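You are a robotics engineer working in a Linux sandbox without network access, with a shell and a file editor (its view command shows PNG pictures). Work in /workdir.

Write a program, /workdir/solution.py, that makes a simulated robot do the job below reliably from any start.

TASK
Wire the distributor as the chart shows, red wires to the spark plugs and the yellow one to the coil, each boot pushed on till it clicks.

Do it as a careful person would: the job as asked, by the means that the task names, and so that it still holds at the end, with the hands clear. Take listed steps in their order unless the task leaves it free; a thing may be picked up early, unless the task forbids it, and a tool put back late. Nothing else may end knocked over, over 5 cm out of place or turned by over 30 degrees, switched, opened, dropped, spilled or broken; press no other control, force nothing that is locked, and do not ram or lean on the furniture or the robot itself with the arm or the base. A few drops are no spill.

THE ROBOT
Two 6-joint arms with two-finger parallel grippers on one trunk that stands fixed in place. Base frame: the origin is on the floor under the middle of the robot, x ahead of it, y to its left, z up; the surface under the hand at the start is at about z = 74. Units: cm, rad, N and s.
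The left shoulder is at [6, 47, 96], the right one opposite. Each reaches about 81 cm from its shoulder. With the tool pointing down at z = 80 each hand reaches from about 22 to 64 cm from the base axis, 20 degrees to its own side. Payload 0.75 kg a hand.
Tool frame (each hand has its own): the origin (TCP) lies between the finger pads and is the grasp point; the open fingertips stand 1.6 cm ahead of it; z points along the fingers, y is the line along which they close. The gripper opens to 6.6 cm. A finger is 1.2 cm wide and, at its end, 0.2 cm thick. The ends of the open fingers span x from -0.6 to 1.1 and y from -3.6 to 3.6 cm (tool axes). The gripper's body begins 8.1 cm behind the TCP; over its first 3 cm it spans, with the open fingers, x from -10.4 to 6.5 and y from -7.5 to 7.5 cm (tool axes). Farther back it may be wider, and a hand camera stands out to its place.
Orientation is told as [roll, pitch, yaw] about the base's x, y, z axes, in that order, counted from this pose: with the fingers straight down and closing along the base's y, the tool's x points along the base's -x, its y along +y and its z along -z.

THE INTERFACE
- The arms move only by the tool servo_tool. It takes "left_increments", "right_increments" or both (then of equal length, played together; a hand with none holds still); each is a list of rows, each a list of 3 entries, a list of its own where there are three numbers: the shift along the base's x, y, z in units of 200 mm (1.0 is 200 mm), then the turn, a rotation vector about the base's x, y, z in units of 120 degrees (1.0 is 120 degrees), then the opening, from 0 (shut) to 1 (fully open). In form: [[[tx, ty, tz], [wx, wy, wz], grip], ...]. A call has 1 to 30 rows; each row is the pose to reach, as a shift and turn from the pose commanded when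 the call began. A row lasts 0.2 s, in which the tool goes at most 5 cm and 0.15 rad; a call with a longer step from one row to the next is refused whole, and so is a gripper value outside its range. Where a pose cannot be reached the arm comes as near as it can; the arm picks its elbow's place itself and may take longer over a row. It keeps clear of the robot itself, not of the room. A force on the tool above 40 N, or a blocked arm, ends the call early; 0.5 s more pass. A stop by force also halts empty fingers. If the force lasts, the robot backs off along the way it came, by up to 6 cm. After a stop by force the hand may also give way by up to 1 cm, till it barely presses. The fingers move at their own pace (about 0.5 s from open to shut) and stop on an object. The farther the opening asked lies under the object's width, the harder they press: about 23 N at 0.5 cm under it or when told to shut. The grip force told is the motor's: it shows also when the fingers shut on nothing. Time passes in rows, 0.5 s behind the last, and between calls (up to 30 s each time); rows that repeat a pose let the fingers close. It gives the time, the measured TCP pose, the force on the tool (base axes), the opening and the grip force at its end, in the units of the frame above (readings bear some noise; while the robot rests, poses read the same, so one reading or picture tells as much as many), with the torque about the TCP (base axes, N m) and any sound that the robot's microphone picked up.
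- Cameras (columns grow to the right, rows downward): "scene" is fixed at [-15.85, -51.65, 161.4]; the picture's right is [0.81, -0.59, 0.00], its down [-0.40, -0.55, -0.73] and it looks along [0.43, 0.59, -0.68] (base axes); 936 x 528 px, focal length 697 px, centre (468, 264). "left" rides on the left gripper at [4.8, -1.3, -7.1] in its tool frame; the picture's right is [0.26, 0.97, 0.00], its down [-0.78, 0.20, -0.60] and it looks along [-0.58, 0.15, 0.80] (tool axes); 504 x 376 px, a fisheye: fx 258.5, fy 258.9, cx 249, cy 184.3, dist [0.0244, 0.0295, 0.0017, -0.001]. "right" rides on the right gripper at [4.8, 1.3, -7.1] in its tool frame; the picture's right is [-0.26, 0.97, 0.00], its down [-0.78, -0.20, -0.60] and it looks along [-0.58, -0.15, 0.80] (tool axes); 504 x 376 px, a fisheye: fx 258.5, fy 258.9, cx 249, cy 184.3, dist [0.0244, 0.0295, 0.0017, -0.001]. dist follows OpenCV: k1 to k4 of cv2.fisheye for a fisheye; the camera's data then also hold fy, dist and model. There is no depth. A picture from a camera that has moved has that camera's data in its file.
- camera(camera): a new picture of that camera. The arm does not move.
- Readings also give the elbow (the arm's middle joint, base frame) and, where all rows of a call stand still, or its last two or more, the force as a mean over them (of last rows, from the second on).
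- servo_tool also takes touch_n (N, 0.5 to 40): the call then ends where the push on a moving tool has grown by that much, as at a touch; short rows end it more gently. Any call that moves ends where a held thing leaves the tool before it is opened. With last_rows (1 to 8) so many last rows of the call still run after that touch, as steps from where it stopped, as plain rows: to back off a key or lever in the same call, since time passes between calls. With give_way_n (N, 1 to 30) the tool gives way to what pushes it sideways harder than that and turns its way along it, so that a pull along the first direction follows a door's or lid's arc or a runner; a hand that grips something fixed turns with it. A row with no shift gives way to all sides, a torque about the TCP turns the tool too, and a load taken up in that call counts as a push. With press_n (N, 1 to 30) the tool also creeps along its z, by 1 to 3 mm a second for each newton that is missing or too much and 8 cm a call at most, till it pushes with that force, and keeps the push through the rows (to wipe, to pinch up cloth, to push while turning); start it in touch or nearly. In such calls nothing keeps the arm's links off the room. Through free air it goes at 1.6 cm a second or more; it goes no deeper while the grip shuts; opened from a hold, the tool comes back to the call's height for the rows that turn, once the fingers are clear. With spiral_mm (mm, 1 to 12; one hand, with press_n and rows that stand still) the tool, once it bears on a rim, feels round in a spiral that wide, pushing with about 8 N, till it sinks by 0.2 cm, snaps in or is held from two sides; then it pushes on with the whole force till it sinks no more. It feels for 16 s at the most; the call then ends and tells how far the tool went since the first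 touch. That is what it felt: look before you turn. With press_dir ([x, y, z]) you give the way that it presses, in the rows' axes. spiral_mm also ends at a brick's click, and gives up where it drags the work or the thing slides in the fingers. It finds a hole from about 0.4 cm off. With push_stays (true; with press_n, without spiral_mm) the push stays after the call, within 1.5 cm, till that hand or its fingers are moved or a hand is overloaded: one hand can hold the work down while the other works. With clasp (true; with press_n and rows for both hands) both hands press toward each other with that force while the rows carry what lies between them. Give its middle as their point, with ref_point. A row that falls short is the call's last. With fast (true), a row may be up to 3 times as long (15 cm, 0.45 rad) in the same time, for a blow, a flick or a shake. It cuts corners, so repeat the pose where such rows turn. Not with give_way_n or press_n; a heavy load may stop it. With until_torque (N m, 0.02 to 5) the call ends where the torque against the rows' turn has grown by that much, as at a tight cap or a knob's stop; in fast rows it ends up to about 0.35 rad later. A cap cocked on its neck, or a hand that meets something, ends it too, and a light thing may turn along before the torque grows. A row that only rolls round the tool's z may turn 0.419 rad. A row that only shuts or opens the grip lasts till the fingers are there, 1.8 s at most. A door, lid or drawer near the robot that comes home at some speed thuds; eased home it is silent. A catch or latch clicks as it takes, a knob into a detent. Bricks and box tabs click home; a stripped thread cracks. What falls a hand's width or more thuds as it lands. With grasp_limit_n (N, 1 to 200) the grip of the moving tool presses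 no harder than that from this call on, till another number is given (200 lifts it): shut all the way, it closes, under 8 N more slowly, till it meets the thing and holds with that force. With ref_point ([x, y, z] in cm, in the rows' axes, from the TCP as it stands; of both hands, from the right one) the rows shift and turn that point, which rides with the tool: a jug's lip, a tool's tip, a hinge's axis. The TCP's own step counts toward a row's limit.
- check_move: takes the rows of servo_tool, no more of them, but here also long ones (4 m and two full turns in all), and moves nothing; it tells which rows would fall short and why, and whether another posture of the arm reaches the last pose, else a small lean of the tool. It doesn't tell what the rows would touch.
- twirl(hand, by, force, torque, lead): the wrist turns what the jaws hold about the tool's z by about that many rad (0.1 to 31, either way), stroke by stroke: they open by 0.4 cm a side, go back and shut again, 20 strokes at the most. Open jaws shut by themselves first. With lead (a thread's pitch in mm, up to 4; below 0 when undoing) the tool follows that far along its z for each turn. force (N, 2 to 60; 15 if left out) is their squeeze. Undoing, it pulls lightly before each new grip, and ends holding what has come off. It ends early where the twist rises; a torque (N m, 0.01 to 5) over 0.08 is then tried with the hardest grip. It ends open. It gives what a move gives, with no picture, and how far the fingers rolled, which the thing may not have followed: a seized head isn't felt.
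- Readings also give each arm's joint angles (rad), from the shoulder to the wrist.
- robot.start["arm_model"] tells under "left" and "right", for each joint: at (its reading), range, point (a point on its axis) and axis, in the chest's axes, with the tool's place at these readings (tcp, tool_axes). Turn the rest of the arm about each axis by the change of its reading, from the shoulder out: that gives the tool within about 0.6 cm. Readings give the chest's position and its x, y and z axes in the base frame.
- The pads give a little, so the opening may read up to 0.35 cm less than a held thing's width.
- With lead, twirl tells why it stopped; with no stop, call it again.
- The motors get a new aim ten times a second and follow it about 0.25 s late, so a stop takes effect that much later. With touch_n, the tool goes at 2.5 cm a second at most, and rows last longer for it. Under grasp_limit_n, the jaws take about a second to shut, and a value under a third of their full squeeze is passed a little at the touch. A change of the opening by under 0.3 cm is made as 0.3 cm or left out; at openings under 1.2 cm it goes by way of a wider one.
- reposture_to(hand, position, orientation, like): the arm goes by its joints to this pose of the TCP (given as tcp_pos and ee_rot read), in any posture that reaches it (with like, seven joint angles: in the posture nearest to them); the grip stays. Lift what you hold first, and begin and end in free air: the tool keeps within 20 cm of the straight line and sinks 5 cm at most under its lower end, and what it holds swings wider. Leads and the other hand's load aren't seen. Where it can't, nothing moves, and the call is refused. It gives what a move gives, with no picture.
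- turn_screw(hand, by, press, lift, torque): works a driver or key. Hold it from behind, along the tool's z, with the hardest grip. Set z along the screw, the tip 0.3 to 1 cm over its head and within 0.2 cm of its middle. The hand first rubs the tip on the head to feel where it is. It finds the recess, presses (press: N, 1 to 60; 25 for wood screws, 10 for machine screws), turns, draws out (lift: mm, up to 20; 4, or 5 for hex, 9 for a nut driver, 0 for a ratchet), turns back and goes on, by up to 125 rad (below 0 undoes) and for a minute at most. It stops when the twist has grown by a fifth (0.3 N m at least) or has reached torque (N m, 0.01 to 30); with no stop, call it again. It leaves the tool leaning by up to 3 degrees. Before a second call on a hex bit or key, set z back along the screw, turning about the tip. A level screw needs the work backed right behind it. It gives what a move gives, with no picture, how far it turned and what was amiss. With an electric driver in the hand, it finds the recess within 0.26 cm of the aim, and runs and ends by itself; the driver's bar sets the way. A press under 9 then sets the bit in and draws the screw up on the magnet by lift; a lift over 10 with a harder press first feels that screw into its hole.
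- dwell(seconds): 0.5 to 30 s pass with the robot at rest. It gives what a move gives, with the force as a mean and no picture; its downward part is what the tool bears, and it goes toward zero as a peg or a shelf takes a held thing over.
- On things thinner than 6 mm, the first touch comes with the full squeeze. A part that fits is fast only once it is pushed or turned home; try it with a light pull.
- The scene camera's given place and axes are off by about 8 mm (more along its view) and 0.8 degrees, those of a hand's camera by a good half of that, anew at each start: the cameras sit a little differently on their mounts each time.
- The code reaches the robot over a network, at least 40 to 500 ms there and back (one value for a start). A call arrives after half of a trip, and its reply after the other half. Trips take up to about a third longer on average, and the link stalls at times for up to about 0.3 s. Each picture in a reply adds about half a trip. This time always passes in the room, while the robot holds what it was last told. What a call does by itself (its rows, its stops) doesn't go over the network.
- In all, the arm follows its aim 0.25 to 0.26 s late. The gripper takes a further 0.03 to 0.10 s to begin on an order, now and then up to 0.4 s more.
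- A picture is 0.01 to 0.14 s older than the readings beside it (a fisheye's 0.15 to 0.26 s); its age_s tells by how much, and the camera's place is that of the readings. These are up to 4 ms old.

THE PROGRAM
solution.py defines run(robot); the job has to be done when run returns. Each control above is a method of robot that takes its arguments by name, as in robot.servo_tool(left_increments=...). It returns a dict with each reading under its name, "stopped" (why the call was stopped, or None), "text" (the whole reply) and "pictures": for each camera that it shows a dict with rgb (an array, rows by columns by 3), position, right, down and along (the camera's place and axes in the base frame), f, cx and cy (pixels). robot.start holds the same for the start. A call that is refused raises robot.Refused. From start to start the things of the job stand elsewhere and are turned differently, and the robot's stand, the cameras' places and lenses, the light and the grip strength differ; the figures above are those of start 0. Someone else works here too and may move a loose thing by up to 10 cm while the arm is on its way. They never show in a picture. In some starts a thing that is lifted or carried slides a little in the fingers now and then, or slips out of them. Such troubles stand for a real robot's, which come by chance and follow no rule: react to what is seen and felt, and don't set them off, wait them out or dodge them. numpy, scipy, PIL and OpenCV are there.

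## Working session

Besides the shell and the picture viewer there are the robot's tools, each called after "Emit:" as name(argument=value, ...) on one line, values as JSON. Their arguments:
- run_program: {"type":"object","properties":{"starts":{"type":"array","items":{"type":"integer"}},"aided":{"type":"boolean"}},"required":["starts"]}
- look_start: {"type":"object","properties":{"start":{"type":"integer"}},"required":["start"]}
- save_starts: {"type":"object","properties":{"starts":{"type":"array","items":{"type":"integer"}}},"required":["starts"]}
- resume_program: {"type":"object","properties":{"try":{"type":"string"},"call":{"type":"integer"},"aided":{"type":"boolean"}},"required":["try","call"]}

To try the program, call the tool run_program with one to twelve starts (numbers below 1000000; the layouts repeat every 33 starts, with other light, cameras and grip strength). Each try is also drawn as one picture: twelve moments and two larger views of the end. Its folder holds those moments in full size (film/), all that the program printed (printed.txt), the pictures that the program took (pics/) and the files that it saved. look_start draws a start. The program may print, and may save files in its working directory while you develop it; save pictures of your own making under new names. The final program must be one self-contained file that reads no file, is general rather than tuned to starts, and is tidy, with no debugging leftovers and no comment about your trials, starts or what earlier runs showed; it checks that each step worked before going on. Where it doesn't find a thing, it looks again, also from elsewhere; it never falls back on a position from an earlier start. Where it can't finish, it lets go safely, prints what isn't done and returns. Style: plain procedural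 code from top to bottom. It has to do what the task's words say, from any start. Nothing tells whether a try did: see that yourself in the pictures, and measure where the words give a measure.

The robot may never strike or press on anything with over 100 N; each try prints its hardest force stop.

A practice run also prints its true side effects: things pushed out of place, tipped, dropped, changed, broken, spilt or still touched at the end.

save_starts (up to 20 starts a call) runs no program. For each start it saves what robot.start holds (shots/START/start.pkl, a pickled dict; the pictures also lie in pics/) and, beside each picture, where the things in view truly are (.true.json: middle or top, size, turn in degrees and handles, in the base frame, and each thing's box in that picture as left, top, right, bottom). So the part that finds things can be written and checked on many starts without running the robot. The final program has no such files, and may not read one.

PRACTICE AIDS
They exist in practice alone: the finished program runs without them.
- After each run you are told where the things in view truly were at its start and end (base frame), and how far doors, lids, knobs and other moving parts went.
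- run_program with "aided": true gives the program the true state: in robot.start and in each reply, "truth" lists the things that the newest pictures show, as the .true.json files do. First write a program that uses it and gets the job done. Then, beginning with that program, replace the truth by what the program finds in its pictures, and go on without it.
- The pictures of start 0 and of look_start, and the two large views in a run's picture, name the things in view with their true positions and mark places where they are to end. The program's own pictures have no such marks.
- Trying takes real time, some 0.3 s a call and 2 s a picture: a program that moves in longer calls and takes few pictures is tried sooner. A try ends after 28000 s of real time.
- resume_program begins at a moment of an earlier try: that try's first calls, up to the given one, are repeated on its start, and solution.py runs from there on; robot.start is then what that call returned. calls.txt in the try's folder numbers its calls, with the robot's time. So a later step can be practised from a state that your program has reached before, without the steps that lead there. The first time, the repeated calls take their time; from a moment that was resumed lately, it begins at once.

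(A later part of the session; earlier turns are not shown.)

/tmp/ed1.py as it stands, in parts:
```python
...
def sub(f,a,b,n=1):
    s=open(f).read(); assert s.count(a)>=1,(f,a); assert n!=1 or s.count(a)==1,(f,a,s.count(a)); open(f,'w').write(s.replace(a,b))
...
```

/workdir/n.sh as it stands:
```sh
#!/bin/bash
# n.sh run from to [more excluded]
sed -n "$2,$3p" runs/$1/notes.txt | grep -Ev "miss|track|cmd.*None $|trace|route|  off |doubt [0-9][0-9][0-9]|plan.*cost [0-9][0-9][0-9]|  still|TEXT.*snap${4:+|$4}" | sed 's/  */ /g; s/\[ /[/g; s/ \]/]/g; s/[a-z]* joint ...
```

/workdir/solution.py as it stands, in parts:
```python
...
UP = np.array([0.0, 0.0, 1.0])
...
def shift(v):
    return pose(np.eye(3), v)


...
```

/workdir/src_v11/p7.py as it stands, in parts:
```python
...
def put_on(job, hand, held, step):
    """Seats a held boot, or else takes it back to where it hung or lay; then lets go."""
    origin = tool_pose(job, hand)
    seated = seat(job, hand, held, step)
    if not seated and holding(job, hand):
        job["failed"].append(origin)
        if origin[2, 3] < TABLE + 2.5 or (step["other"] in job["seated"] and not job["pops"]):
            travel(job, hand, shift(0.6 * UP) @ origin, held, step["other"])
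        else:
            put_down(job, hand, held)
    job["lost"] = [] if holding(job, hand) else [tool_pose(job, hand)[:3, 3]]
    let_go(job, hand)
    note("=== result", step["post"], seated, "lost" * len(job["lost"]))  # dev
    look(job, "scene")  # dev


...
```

```bash
cd /workdir && cat src/p2.py
```

```text
def cast(shape, eye, rays):
    """Distance and material of what each ray meets first."""
    w = eye - shape["start"]
    wz, dz, dw = (w * shape["axis"]).sum(1), rays @ shape["axis"].T, rays @ w.T
    slope = (shape["r1"] - shape["r0"]) / shape["long"]
    radius, w2 = shape["r0"] + slope * wz, (w * w).sum(1)
    a, b, c = 1 - dz * dz * (1 + slope * slope), dw - dz * (wz + slope * radius), w2 - wz * wz - radius * radius
    with np.errstate(all="ignore"):
        t = (-b - np.sqrt(b * b - a * c)) / a
        z = wz + t * dz
        hits = np.where((z >= 0) & (z <= shape["long"]) & (t > 0), t, np.inf)
        for z, r in ((0, shape["r0"]), (shape["long"], shape["r1"])):
            t = (z - wz) / dz
            hits = np.where((t > 0) & (t < hits) & (w2 + 2 * t * dw + t * t - z * z < r * r), t, hits)
        t0, t1 = (shape["low"] - eye) / rays[:, None], (shape["high"] - eye) / rays[:, None]
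        enter, leave = np.minimum(t0, t1).max(2), np.maximum(t0, t1).min(2)
        hits = np.c_[hits, np.where((enter < leave) & (enter > 0), enter, np.inf)]
        far, material = hits.min(1), shape["material"][hits.argmin(1)]
        t = -eye[2] / rays[:, 2]
        ground = eye + rays * t[:, None]
    table = (shape is ENGINE) & (t > 0) & (np.abs(ground[:, 0] - 9) < 18) & (np.abs(ground[:, 1]) < 30)
    return np.where(np.isinf(far) & table, t, far), np.where(np.isinf(far), table, material)


def outline(shape, eye, spacing):
    """Points and tangents on all edges and contours, an angle of `spacing` apart."""
    points, tangents = [], []

    def spread(size, where):
        n = int(np.clip(round(size / length(where - eye) / spacing), 1, 60))
        return (np.arange(n)[:, None] + 0.5) / n

    def line(p, q):
        t = spread(length(q - p), (p + q) / 2)
        points.append(p + t * (q - p))
        tangents.append(unit(q - p) + 0 * t)

    for start, axis, long, r0, r1 in zip(*(shape[k] for k in ("start", "axis", "long", "r0", "r1"))):
        along = (eye - start) @ axis
        out = eye - start - along * axis
        e1 = unit(out)
        e2 = np.cross(axis, e1)
        c = np.clip((r0 + (r1 - r0) / long * along) / length(out), -1, 1)
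        for sign in (-1, 1):
            normal = c * e1 + sign * np.sqrt(1 - c * c) * e2
            line(start + r0 * normal, start + long * axis + r1 * normal)
        for z, r in ((0, r0), (long, r1)):
            t = 2 * np.pi * spread(2 * np.pi * r, start)
            points.append(start + z * axis + r * (np.cos(t) * e1 + np.sin(t) * e2))
            tangents.append(np.cos(t) * e2 - np.sin(t) * e1)
    for low, high in zip(shape["low"], shape["high"]):
        for k, along in enumerate(np.eye(3)):
            for corner in ((0, 0, 0), (0, 0, 1), (0, 1, 0), (0, 1, 1)):
                p = np.where(np.roll(corner, k), high, low)
                line(p, p + along * (high - low))
    return np.vstack(points), np.vstack(tangents)


# ------------------------------------------------------------------ pictures

COLOUR_BLEED = 0.2  # pixels by which a boot seems wider than it is


def project(view, X):
    """Pixels of points in the camera's frame."""
    r = length(X[..., :2]) + 1e-9
    if view.get("model") == "fisheye":
        angle = np.arctan2(r, X[..., 2])
        scale = angle * np.polyval([*view["dist"][::-1], 1], np.minimum(angle, 1.5) ** 2) / r
    else:
        scale = 1 / np.maximum(X[..., 2], 1e-3)
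    return X[..., :2] * scale[..., None] * [view["f"], view.get("fy", view["f"])] + [view["cx"], view["cy"]]


def sight(view, pixels):
    """Unit rays through pixels, in the camera's frame."""
    xy = (pixels - np.array([view["cx"], view["cy"]])) / [view["f"], view.get("fy", view["f"])]
    r = length(xy)
    angle = np.arctan(r)
    if view.get("model") == "fisheye":
        angles = np.linspace(0, 1.4, 600)
        angle = np.interp(r, angles * np.polyval([*view["dist"][::-1], 1], angles ** 2), angles)
    return np.concatenate([unit(xy) * np.sin(angle)[..., None], np.cos(angle)[..., None]], -1)


def inside(view, pixels, margin=0):
    """Whether pixels lie in the picture and not behind the fingers."""
    within = ((pixels >= margin) & (pixels <= np.array(view["rgb"].shape[1::-1]) - 1 - margin)).all(-1)
    return within & (sample(view["fingers"], pixels) == 0)


def sample(image, pixels):
    flat = pixels.reshape(-1, pixels.shape[-2], 2).astype(np.float32)
    values = cv2.remap(image, flat, None, cv2.INTER_LINEAR, borderMode=cv2.BORDER_REPLICATE)
    return values.reshape(pixels.shape[:-1] + image.shape[2:])


def greys(smooth):
    """Pixels of the commonest pale colour, which is that of the table, the metal and the room."""
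    some = smooth[::3, ::3].reshape(-1, 3)
    pale = np.r_[some[(some.max(1) < 1.9 * some.min(1)) & (some.min(1) > 60) & (some.max(1) < 245)], [[140] * 3]]
    tint, near = np.log(pale / pale.mean(1, keepdims=True)), slice(None)
    for reach in (0.25, 0.15, 0.15):
        apart = length(tint - np.median(tint[near], 0))
        near = apart <= max(reach, apart.min())
    return pale[near].astype(np.float32)


def develop(picture):
    """Adds a white-balanced copy and the images that tell the materials apart."""
    view = dict(picture)
    smooth = cv2.GaussianBlur(view["rgb"].astype(np.float32), (0, 0), 0.6)
    grey = greys(smooth)
    red, green, blue = cv2.split(smooth / np.median(grey / grey.mean(1, keepdims=True), 0) + 8)
    look = np.log(cv2.merge([(red + green + blue) / 3 / float(np.median(grey) + 8), red / green, blue / green]))
    view.update(smooth=smooth, look=look, fingers=np.zeros(red.shape, np.uint8))
    view["red"] = np.log(red / np.maximum(green, blue)) + np.minimum(look[..., 2] + 0.25, 0)
    washed_out = np.clip(smooth[..., 1] / 30 - 4.6, 1.7, 3.2)
    view["yellow"] = np.minimum(washed_out * (-look[..., 2] - 1.5 * np.abs(look[..., 1] - 0.03)), 1.3)
    view["reported"] = pose(Rotation.from_matrix(np.transpose([view[k] for k in ("right", "down", "along")]))
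                            .as_matrix(), view["position"])
    return view


def visible_edges(shape, view, T):
    """The points where materials meet, for a shape at pose T in the camera's frame."""
    eye = invert(T)[:3, 3]
    points, tangents = outline(shape, eye, (4 if shape is ENGINE else 1.5) / view["f"])
    X = place(T, points)
    pixels = project(view, X)
    along = project(view, place(T, points + 0.01 * tangents)) - pixels
    normals = unit(along[:, ::-1] * [1, -1])
    keep = np.flatnonzero((unit(X)[:, 2] > 0.3) & inside(view, pixels, 4)
                          & (length(along) * length(X) > 0.002 * view["f"]))

    def beside(step):
        return cast(shape, eye, sight(view, pixels[keep] + step * normals[keep]) @ T[:3, :3])

    (far_a, a), (far_b, b) = beside(-0.15), beside(0.15)
    seen = (a != b) & (np.minimum(far_a, far_b) > length(X[keep]) - 0.3)
    keep, a, b = keep[seen], a[seen], b[seen]
    wide = (beside(-1.6)[1] == a) & (beside(1.6)[1] == b)
    keep, a, b = keep[wide], a[wide], b[wide]
    flip = np.where(a < b, -1, 1)[:, None]
    return points[keep], normals[keep] * flip, np.maximum(a, b), np.minimum(a, b)


def match_edges(view, edges, T, reach, colour):
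    """The real edge along each normal, within `reach` pixels, and how sure it is."""
    points, normals, a, b = edges
    pixels = project(view, place(T, points))
    steps = np.arange(-reach - 2.5, reach + 2.6, 0.5)
    lines = pixels[:, None] + steps[:, None] * normals[:, None]
    if colour:
        hue = sample(view[colour], lines)
        inner, outer = np.maximum(hue[:, :-10], hue[:, 2:-8]), hue[:, 8:-2]
        fit = np.clip((inner - 0.4) / 0.3, 0, 1) * np.clip((inner - outer - 0.08) / 0.3, 0, 1)
    else:
        look = sample(view["look"], lines)
        inner, outer = look[:, 2:-8], look[:, 8:-2]

        def like(values, material):
            return np.exp(-0.12 * (((values - LOOK[material, None, :3]) / LOOK[material, None, 3:]) ** 2).sum(-1))

        right, swapped = like(inner, a) * like(outer, b), like(inner, b) * like(outer, a)
        fit = right * right / (right + swapped + 1e-9) * np.clip(length((outer - inner) * [2, 3, 3]), 0, 1)
    values = sample(view["smooth"], lines)
    slope = length(values[:, 6:-4] - values[:, 4:-6])
    fit *= np.clip(slope / 10, 0, 1)
    fit[:, 1:-1] *= (slope[:, 1:-1] >= slope[:, :-2]) & (slope[:, 1:-1] > slope[:, 2:])
    steps = steps[5:-5]
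    i, j = np.arange(len(points)), 1 + (fit * np.exp(-0.5 * (steps / reach) ** 2))[:, 1:-1].argmax(1)
    before, peak, after = slope[i, j - 1], slope[i, j], slope[i, j + 1]
    offset = steps[j] + 0.5 * np.clip(0.5 * (before - after) / np.minimum(before - 2 * peak + after, -1e-6), -0.5, 0.5)
    offset -= COLOUR_BLEED if colour else 0
    return pixels + offset[:, None] * normals, np.where(fit[i, j] > 0.12, fit[i, j], 0)


def edge_slopes(view, points, normals, T):
    """Pixels of the points, and how each moves along its normal when the shape is nudged."""
    pixels = project(view, place(T, points))
    moved = project(view, place(T, points[None] + 1e-3 * np.eye(3)[:, None]))
    gradient = ((moved - pixels) * normals).sum(-1).T / 1e-3
    return pixels, np.c_[np.cross(points, gradient), gradient]


def align(shape, views, poses, prior, reaches, colour=None, start=np.zeros(6)):
    """Fits a shape to the edges in some views, given its pose in each camera's frame.

    Returns the nudge to it, that nudge's covariance, and for each view how many
    of its edge points were met and how many were looked for.
    """
    weight, change = np.linalg.inv(prior), np.array(start, float)
    edges, traced = None, None
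    for reach in reaches:
        if traced is None or length((change - traced) * [10, 10, 10, 1, 1, 1]) > 0.25:
            edges, traced = [visible_edges(shape, v, T @ nudge(change)) for v, T in zip(views, poses)], change
        seen = [k for k, e in enumerate(edges) if len(e[0]) > 5]
        found = {k: match_edges(views[k], edges[k], poses[k] @ nudge(change), reach, colour) for k in seen}
        met = np.zeros(len(views), int)
        for scale in reach * np.array([0.6, 0.6, 0.3, 0.3, 0.3]):
            H, pull = weight.copy(), -weight @ change
            for k, (goals, sure) in found.items():
                points, normals = edges[k][:2]
                pixels, J = edge_slopes(views[k], place(nudge(change), points), normals, poses[k])
                miss = ((goals - pixels) * normals).sum(1)
                w = sure / (1 + (miss / scale) ** 2) ** 2 / (3 * max(scale, 0.5) ** 2)
                H, pull = H + (J.T * w) @ J, pull + (J.T * w) @ miss
                met[k] = np.sum((sure > 0) & (np.abs(miss) < 1))
            change = nudge_of(nudge(np.linalg.solve(H, pull)) @ nudge(change))
    return change, np.linalg.inv(H), met, np.array([len(e[0]) for e in edges])


# --------------------------------------------------------------- calibration

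# The unknowns: the engine's x, y, z and turn; for each arm its fixed and its wandering
# joint errors and the seat of its camera; the seat of the scene camera.
AT = {"engine": slice(0, 4), "scene": slice(40, 46),
      "left": slice(4, 10), "left drift": slice(10, 16), "left camera": slice(16, 22),
      "right": slice(22, 28), "right drift": slice(28, 34), "right camera": slice(34, 40)}
DRIFT = np.array([0.0015, 0.003, 0.003, 0.004, 0.004, 0.004])
ARM_DOUBT = np.r_[0.02, 0.02, 0.02, 0.035, 0.035, 0.035, DRIFT, 0.009, 0.009, 0.009, 0.35, 0.35, 0.55]
DOUBT = np.r_[2, 2, 0.1, 0.04, ARM_DOUBT, ARM_DOUBT, 0.016, 0.016, 0.016, 0.7, 0.7, 1.2]
SHOWY = [MATERIALS.index(name) for name in ("metal", "wood", "black", "blue", "maroon")]


def engine_pose(values):
    return pose(about(2, values[..., 3]), values[..., :3])


def post_pose(job, post):
    return engine_pose(job["values"]) @ shift(POSTS[post])


def joint_error(values, hand):
    return values[..., AT[hand]] + values[..., AT[hand + " drift"]]


def camera_mount(job, hand, values):
    return job[hand]["mount"] @ nudge(values[..., AT[hand + " camera"]])


def camera_pose(job, view, values):
    name = view["camera"]
    if name == "scene":
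        return view["reported"] @ nudge(values[..., AT[name]])
    return forward(job[name], view["joints"] + joint_error(values, name)) @ camera_mount(job, name, values)


def colour_agreement(view, usual, poses, blur):
    """How well the engine's colours suit the picture at poses near the usual one."""
    eye = invert(usual)[:3, 3]
    rays = unit(np.random.default_rng(0).uniform([-9, -21, 0], [24, 21, 13], (2500, 3)) - eye)
    far, material = cast(ENGINE, eye, rays)
    material[np.isin(material, [MATERIALS.index(name) for name in ("table", "white", "steel")])] = SHOWY[0]
    chosen = np.concatenate([np.flatnonzero(material == m)[:n] for m, n in zip(SHOWY, (60, 60, 20, 90, 60))])
    points = (eye + rays[chosen] * far[chosen, None]).astype(np.float32)
    like = {m: np.exp(-0.5 * (((view["look"] - LOOK[m, :3]) / LOOK[m, 3:]) ** 2).sum(-1)) for m in SHOWY}
    total = sum(like.values()) + 1e-3
    score = 0
    for m in set(material[chosen]):
        pixels = project(view, place(poses, points[material[chosen] == m]))
        values = sample(cv2.GaussianBlur(like[m] / total, (0, 0), blur), pixels)
        score = score + np.where(inside(view, pixels), values, 0.1).sum(-1)
    return score / max(len(chosen), 1) + np.zeros(len(poses))


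def grid(*axes):
    return np.stack(np.meshgrid(*axes, indexing="ij"), -1).reshape(-1, len(axes))


def search_engine(job, view):
    """Finds the engine anywhere in front of the robot by its colours."""
    best, world = np.array([38, 6, TABLE, 0]), invert(camera_pose(job, view, job["values"]))
    for reach, step, blur in (((18, 24, 0.3), (2, 2, 0.15), 4), ((2.4, 2.4, 0.12), (0.6, 0.6, 0.03), 1.5)):
        x, y, turn = (np.arange(-r, r + 1e-6, s) for r, s in zip(reach, step))
        trials = best + grid(x, y, [0], turn)
        best = trials[colour_agreement(view, world @ engine_pose(best), world @ engine_pose(trials), blur).argmax()]
    job["values"][AT["engine"]] = best


def calibrate(job, view):
    """Tracks the engine in a view and corrects the unknowns by it (a Kalman step)."""
    trials = job["values"] + np.vstack([0 * DOUBT, 1e-4 * np.eye(len(DOUBT))])
    poses = invert(camera_pose(job, view, trials)) @ engine_pose(trials)
    T, J = poses[0], nudge_of(invert(poses[0]) @ poses[1:]).T / 1e-4
    jitter = nudge_of(invert(T) @ nudge(1e-4 * np.eye(6)) @ T).T / 1e-4 * [0.001, 0.001, 0.001, 0.03, 0.03, 0.03]
    prior = J @ job["doubt"] @ J.T + jitter @ jitter.T
    points, normals = visible_edges(ENGINE, view, T)[:2]
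    if len(points) < 150:
        return False
    slopes = edge_slopes(view, points, normals, T)[1]
    blur = np.percentile(np.sqrt(((slopes @ prior) * slopes).sum(1)), 80)
    start = np.zeros(6)
    if blur > 5:
        spin = np.linspace(-2.6, 2.6, 15) * blur / view["f"]
        turned = nudge(grid(spin, spin, [0], [0], [0], [0])) @ T
        start = nudge_of(invert(T) @ turned[colour_agreement(view, T, turned, 2).argmax()])
    reaches = [r for r in (10, 8, 5) if r < 3 * blur + 2] + [3, 2]
    change, left, met, sought = align(ENGINE, [view], [T], prior, reaches, start=start)
    weight = np.linalg.inv(prior)
    note("track", view["camera"], "blur %.1f" % blur, met, sought, "chi2 %.1f" % (change @ weight @ change))  # dev
    if met[0] < max(70, (0.4 if blur > 5 else 0.2) * sought[0]) or change @ weight @ change > 100:
        return False
    gain = job["doubt"] @ J.T @ weight
    job["values"] = job["values"] + gain @ change
    job["doubt"] = job["doubt"] - gain @ (prior - left) @ gain.T
    return True


def let_drift(job, hand, travel):
    """The wandering part of the joint errors is forgotten as the joints travel."""
    keep = np.ones(len(DOUBT))
    keep[AT[hand + " drift"]] = np.exp(-travel / 0.6 - 0.02)
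    job["values"] = job["values"] * keep
    job["doubt"] = job["doubt"] * np.outer(keep, keep) + np.diag((1 - keep ** 2) * DOUBT ** 2)


def view_of(job, camera, picture):
    view = develop(picture)
    view["camera"] = camera
    if camera in HANDS:
        arm = job[camera]
        let_drift(job, camera, length(arm["joints"] - arm["seen at"]))
        view["joints"] = arm["seen at"] = arm["joints"]
        to_camera = invert(camera_mount(job, camera, job["values"]))
        for side in (-1, 1):
            corners = [(0.2 + x * half, side * (arm["width"] / 2 + y * thick), z)
                       for z, half, thick in FINGER for x in (-1, 1) for y in (0, 1)]
            pixels = project(view, place(to_camera, np.array(corners)))
            cv2.fillConvexPoly(view["fingers"], cv2.convexHull(pixels.astype(np.int32)), 1)
    return view


def new_job(robot):
    start = robot.start
    job = {"robot": robot, "values": 0 * DOUBT, "doubt": np.diag(DOUBT ** 2),
           "placed": {}, "seated": {}, "hung": [], "clicks": 0, "pops": 0}
    for hand in HANDS:
        arm = {"shoulder": np.add(start["chest position"], start["arm_model"][hand]["point"][1]),
               "joints": SENSE[hand] * np.array(start[hand + "_joint angles"])[JOINTS],
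               "grip": 1.0, "width": start[hand + "_width"]}
        arm["seen at"], arm["aim"] = arm["joints"], eased(arm)
        arm["mount"] = invert(forward(arm, arm["joints"])) @ develop(start["pictures"][hand])["reported"]
        job[hand] = arm
    return job
```

```bash
cd /workdir && grep -n "thud" runs/042_start359/notes.txt | cut -c1-250; W=170 ./n.sh 042_start359 225 290 "option|plan|push" | head -12; echo; W=170 ./n.sh 042_start359 541 600 "option|plan|push" | head -14; echo;  W=170 ./n.sh 042_start361 531 590 "option|plan|push" | head -12; echo; sed -n 728,800p runs/042_start361/notes.txt | grep -v "option\|track\|  off" | tail -n +6 | cut -c1-260 | head -40
```

```text
265:   TEXT 110 right joints allow a turn about the tool's z of: [3.491, -2.618] | heard: thud
=== step ['tower 4', 'plug 4'] call 98
 again [29.52 -27.51 74.83 0.97 0.2 -0.1] surprise 3.5 fit 0.94 lying 0.7 TRUE [30.2, -27.1, 74.9] y-77 t90
 again [29.5 -27.5 74.86 0.98 0.21 -0.03] surprise 0.7 fit 0.93 lying 0.1 TRUE [30.2, -27.1, 74.9] y-77 t90
 held mouth [1.35 0. 2.01] axis [-0.8 -0.01 -0.6] fit 1.00 w 1.67 world [29.46 -27.52 74.87 0.98 0.21 0.02] TRUE [30.2, -27.0, 74.9] y-77 t90
 grip costs [12.08 11.85]
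 seat tower 4 spin 310 cost 12.1
 upright 0.0 -30.0 16.0 0.55 cost -4.9 snag 0.0
 TEXT 110  heard: thud
 held mouth [1.35 -0.01 2.02] axis [-0.8 -0.01 -0.6] fit 0.99 w 1.67 world [43.81 -3.19 91.04 0. -0. 1.] TRUE [44.1, -2.4, 91.1] y-63 t2
 over [0.01 0.14 4.17] lean [0. -0.]
 held mouth [1.38 -0.01 1.99] axis [-0.81 -0.01 -0.59] fit 1.00 w 1.67 world [43.8 -3.4 89.36 0.01 0. 1.] TRUE [44.1, -2.6, 89.4] y-63 t2
 over [-0.01 -0.07 2.49] lean [0.01 0.]

=== step ['tower 2', 'plug 2'] call 217
 again [29.97 20.03 75.04 1. 0.04 0.07] surprise 0.1 fit 0.96 lying 0.5 TRUE [29.9, 20.6, 74.9] y-87 t90
 again [29.94 20.04 74.99 1. 0.04 0.05] surprise 0.1 fit 0.91 lying 0.4 TRUE [29.9, 20.6, 74.9] y-87 t90
 held mouth [1.76 0.03 1.6] axis [-0.89 -0.01 -0.46] fit 0.88 w 1.70 world [29.91 20.11 74.98 1. 0.02 0.] TRUE [29.9, 20.7, 75.0] y-88 t91
 grip costs [4.17 3.97]
 seat tower 2 spin 80 cost 4.2
 upright 0.0 30.0 16.0 0.55 cost -4.9 snag 0.0
 TEXT 228  stopped in row 6 (left hand): the held thing left the tool; the commanded pose is now the measured one
 cmd left 30 t 435.9 F [-1.4, -0.3, 0.0] w 0.0 stopped in row 6 (left hand): the held thing left the tool; the commanded pose is now the measured one 
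=== result tower 2 False lost
=== step ['tower 2', 'plug 2'] call 232
 again [30.5 20.83 74.97 0.99 0.05 0.13] surprise 2.2 fit 0.96 lying 1.2 TRUE [30.5, 21.4, 74.9] y-86 t90

=== step ['tower 2', 'plug 2'] call 218
 again [30.73 23.92 74.93 1. -0.03 0.05] surprise 0.2 fit 0.99 lying 0.2 TRUE [31.8, 23.5, 74.9] y-91 t90
 again [30.76 23.91 75.02 1. -0.03 0.05] surprise 0.1 fit 0.91 lying 0.4 TRUE [31.8, 23.5, 74.9] y-91 t90
 again [30.78 23.92 75.06 1. -0.03 0.05] surprise 0.0 fit 0.89 lying 0.6 TRUE [31.8, 23.5, 74.9] y-91 t90
 again [30.78 23.93 75.07 1. -0.03 0.05] surprise 0.0 fit 0.92 lying 0.6 TRUE [31.8, 23.5, 74.9] y-91 t90
 held mouth [1.5 0.01 1.77] axis [-0.88 0.01 -0.48] fit 1.00 w 1.67 world [30.81 23.93 75.11 1. -0.01 0.04] TRUE [31.9, 23.5, 75.0] y-91 t90
 grip costs [2.12 2.07]
 seat tower 2 spin 90 cost 2.1
 upright 0.0 30.0 16.0 0.55 cost -4.9 snag 0.0
 TEXT 232  stopped in row 6 (left hand): the held thing left the tool; the commanded pose is now the measured one
 cmd left 29 t 450.7 F [-2.0, 1.4, -1.0] w 0.0 stopped in row 6 (left hand): the held thing left the tool; the commanded pose is now the measured one 
=== result tower 2 False lost

  cmd left 10 t 564.1 F [13.8, -5.5, 3.0] w 6.57 None 
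   miss [-0.08  0.01 -0.02] mrad [-2.  0.  0.  3.  3. -8.] moved [ 266. -280.  413.   16. -160.  247.] at [-0.32  0.16  1.63  0.07  1.33  1.26]
  plan left [60.37 38.35 74.42 -0.99  0.16  0.03] cost 56.0 slant 63 depth 1.0 skew 27 aside 0.0 roll 280 gap 0.27
  plan left [60.37 38.35 74.42 -0.99  0.16  0.03] cost 11.5 slant 63 depth 1.0 skew 14 aside 0.0 roll 290 gap 0.42
  plan left [60.37 38.35 74.42 -0.99  0.16  0.03] cost 11.5 slant 63 depth 1.0 skew 14 aside 0.0 roll 290 gap 0.42
  route [0 0 0 0] cost 35 cable lack 0.0
  cmd left 21 t 570.0 F [1.3, -2.4, 4.5] w 6.57 None 
   miss [0.03 0.01 0.08] mrad [ 1. -2.  1. -3. -3.  7.] moved [  87.  397.   88.  313. -938. 1278.] at [-0.24  0.56  1.72  0.39  0.4   2.53]
  again [60.16 38.33 74.88 -0.98  0.17  0.05] surprise 0.3 fit 0.93 lying 0.2 TRUE [61.3, 37.9, 74.9] y-100 t90
  plan left [60.16 38.33 74.88 -0.98  0.17  0.05] cost 11.2 slant 63 depth 1.0 skew 14 aside 0.0 roll 290 gap 0.41
  cmd left 2 t 571.7 F [1.1, -0.8, 3.3] w 3.37 None 
  cmd left 9 t 574.1 F [-11.4, 1.9, 6.3] w 3.37 None 
   miss [-0.05  0.03 -0.03] mrad [ 1. -1.  3.  0. -3. -1.] moved [  21.  183. -135.   25.  -45.  -10.] at [-0.22  0.74  1.58  0.41  0.35  2.52]
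  again [60.19 38.33 75.04 -0.98  0.17  0.04] surprise 0.2 fit 0.89 lying 0.4 TRUE [61.3, 37.9, 74.9] y-100 t90
  cmd left 2 t 575.8 F [-12.2, 3.8, 4.0] w 1.69 None 
  still None
  held mouth [1.57 0.04 1.54] axis [-0.89 -0.01 -0.46] fit 1.00 w 1.69 world [60.25 38.16 75.06 -1.   -0.06 -0.  ] TRUE [61.4, 37.7, 75.0] y-87 t92
  grip costs [6.15 5.7 ]
  seat plug 1 spin 200 cost 6.2
  upright 0.0 30.0 16.0 0.55 cost -4.9 snag 0.0
  route [0 0 0 0] cost 44 cable lack 0.0
  cmd left 30 t 582.6 F [13.9, -0.7, -2.3] w 1.61 None 
  cmd left 1 t 583.4 F [13.9, -0.4, -1.8] w 1.59 None 
   miss [0.02 0.03 0.11] mrad [ 1.  0. -6.  6.  5. -8.] moved [  210.  -540.   188. -1538.   694.  -116.] at [-0.01  0.2   1.77 -1.13  1.04  2.41]
  route [0 0 0 0] cost 28 cable lack 0.0
  cmd left 15 t 589.3 F [-5.6, 3.4, 4.5] w 1.59 None 
   miss [0.17 0.12 0.24] mrad [ 3. -4.  1. -5. -2.  0.] moved [-328.  484. -297. -221.  -37. -368.] at [-0.33  0.69  1.47 -1.35  1.01  2.03]
  still None
  held mouth [1.74 0.07 0.64] axis [-0.95 -0.04  0.31] fit 0.75 w 1.59 world [51.76 12.03 89.58 -0.03 -0.7   0.71] TRUE [52.8, 11.6, 89.6] y-15 t48
  cmd left 9 t 592.0 F [2.8, -0.6, -6.5] w 1.58 None 
   miss [ 0.01  0.03 -0.21] mrad [-1.  1.  1.  5. -6.  2.] moved [  0. -54. -15.  38.  18. -77.] at [-0.33  0.63  1.46 -1.31  1.02  1.95]
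  route [ 5 10  1  0] cost 90 cable lack 0.0
  cmd left 30 t 598.7 F [2.7, -0.8, 5.6] w 1.58 None 
  cmd left 13 t 601.9 F [5.4, -1.7, 11.7] w 1.58 None 
   miss [0.59 0.01 1.27] mrad [  2. -19.  -5.   6.  -1.   3.] moved [ 116.  100.  129. 1702. -662.  578.] at [-0.22  0.73  1.59  0.39  0.35  2.53]
   TEXT 316 left hand out of reach, approached as far as the arm can: row 1 (row 1: the arm can't take that pose from this posture; short by 0.0 cm and 0.052 rad) | left joints allow a turn about the tool's z of: [0.524, -5.585]
  cmd left 2 t 603.6 F [4.1, -1.3, 0.4] w 2.88 None 
  cmd left 9 t 606.0 F [13.1, -1.8, -7.6] w 2.88 None 
   miss [-1.32  0.18 -2.72] mrad [  -2.   26.   68.   94.  -82. -109.] moved [ -22. -180.  125.  -29.   57.   16.] at [-0.24  0.53  1.71  0.38  0.41  2.55]
=== result plug 1 False 
```

```bash
cd /workdir && cat > /tmp/e1.py <<'EOF'
exec(open('/tmp/ed1.py').read())
sub('src/p7.py','shift(0.6 * UP) @ origin, held','shift(1.8 * UP) @ origin, held')
EOF
python /tmp/e1.py; python build.py final; grep -n "note(\|record(\|true_near\|CALLS\|truth\|open(\|dev" solution.py; python -m pyflakes solution.py 2>&1 | head; wc -l solution.py; cp solution.py final_v11.py
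```

```text
357:def develop(picture):
567:    view = develop(picture)
591:        arm["mount"] = invert(forward(arm, arm["joints"])) @ develop(start["pictures"][hand])["reported"]
python3.13: No module named pyflakes
1768 solution.py
```

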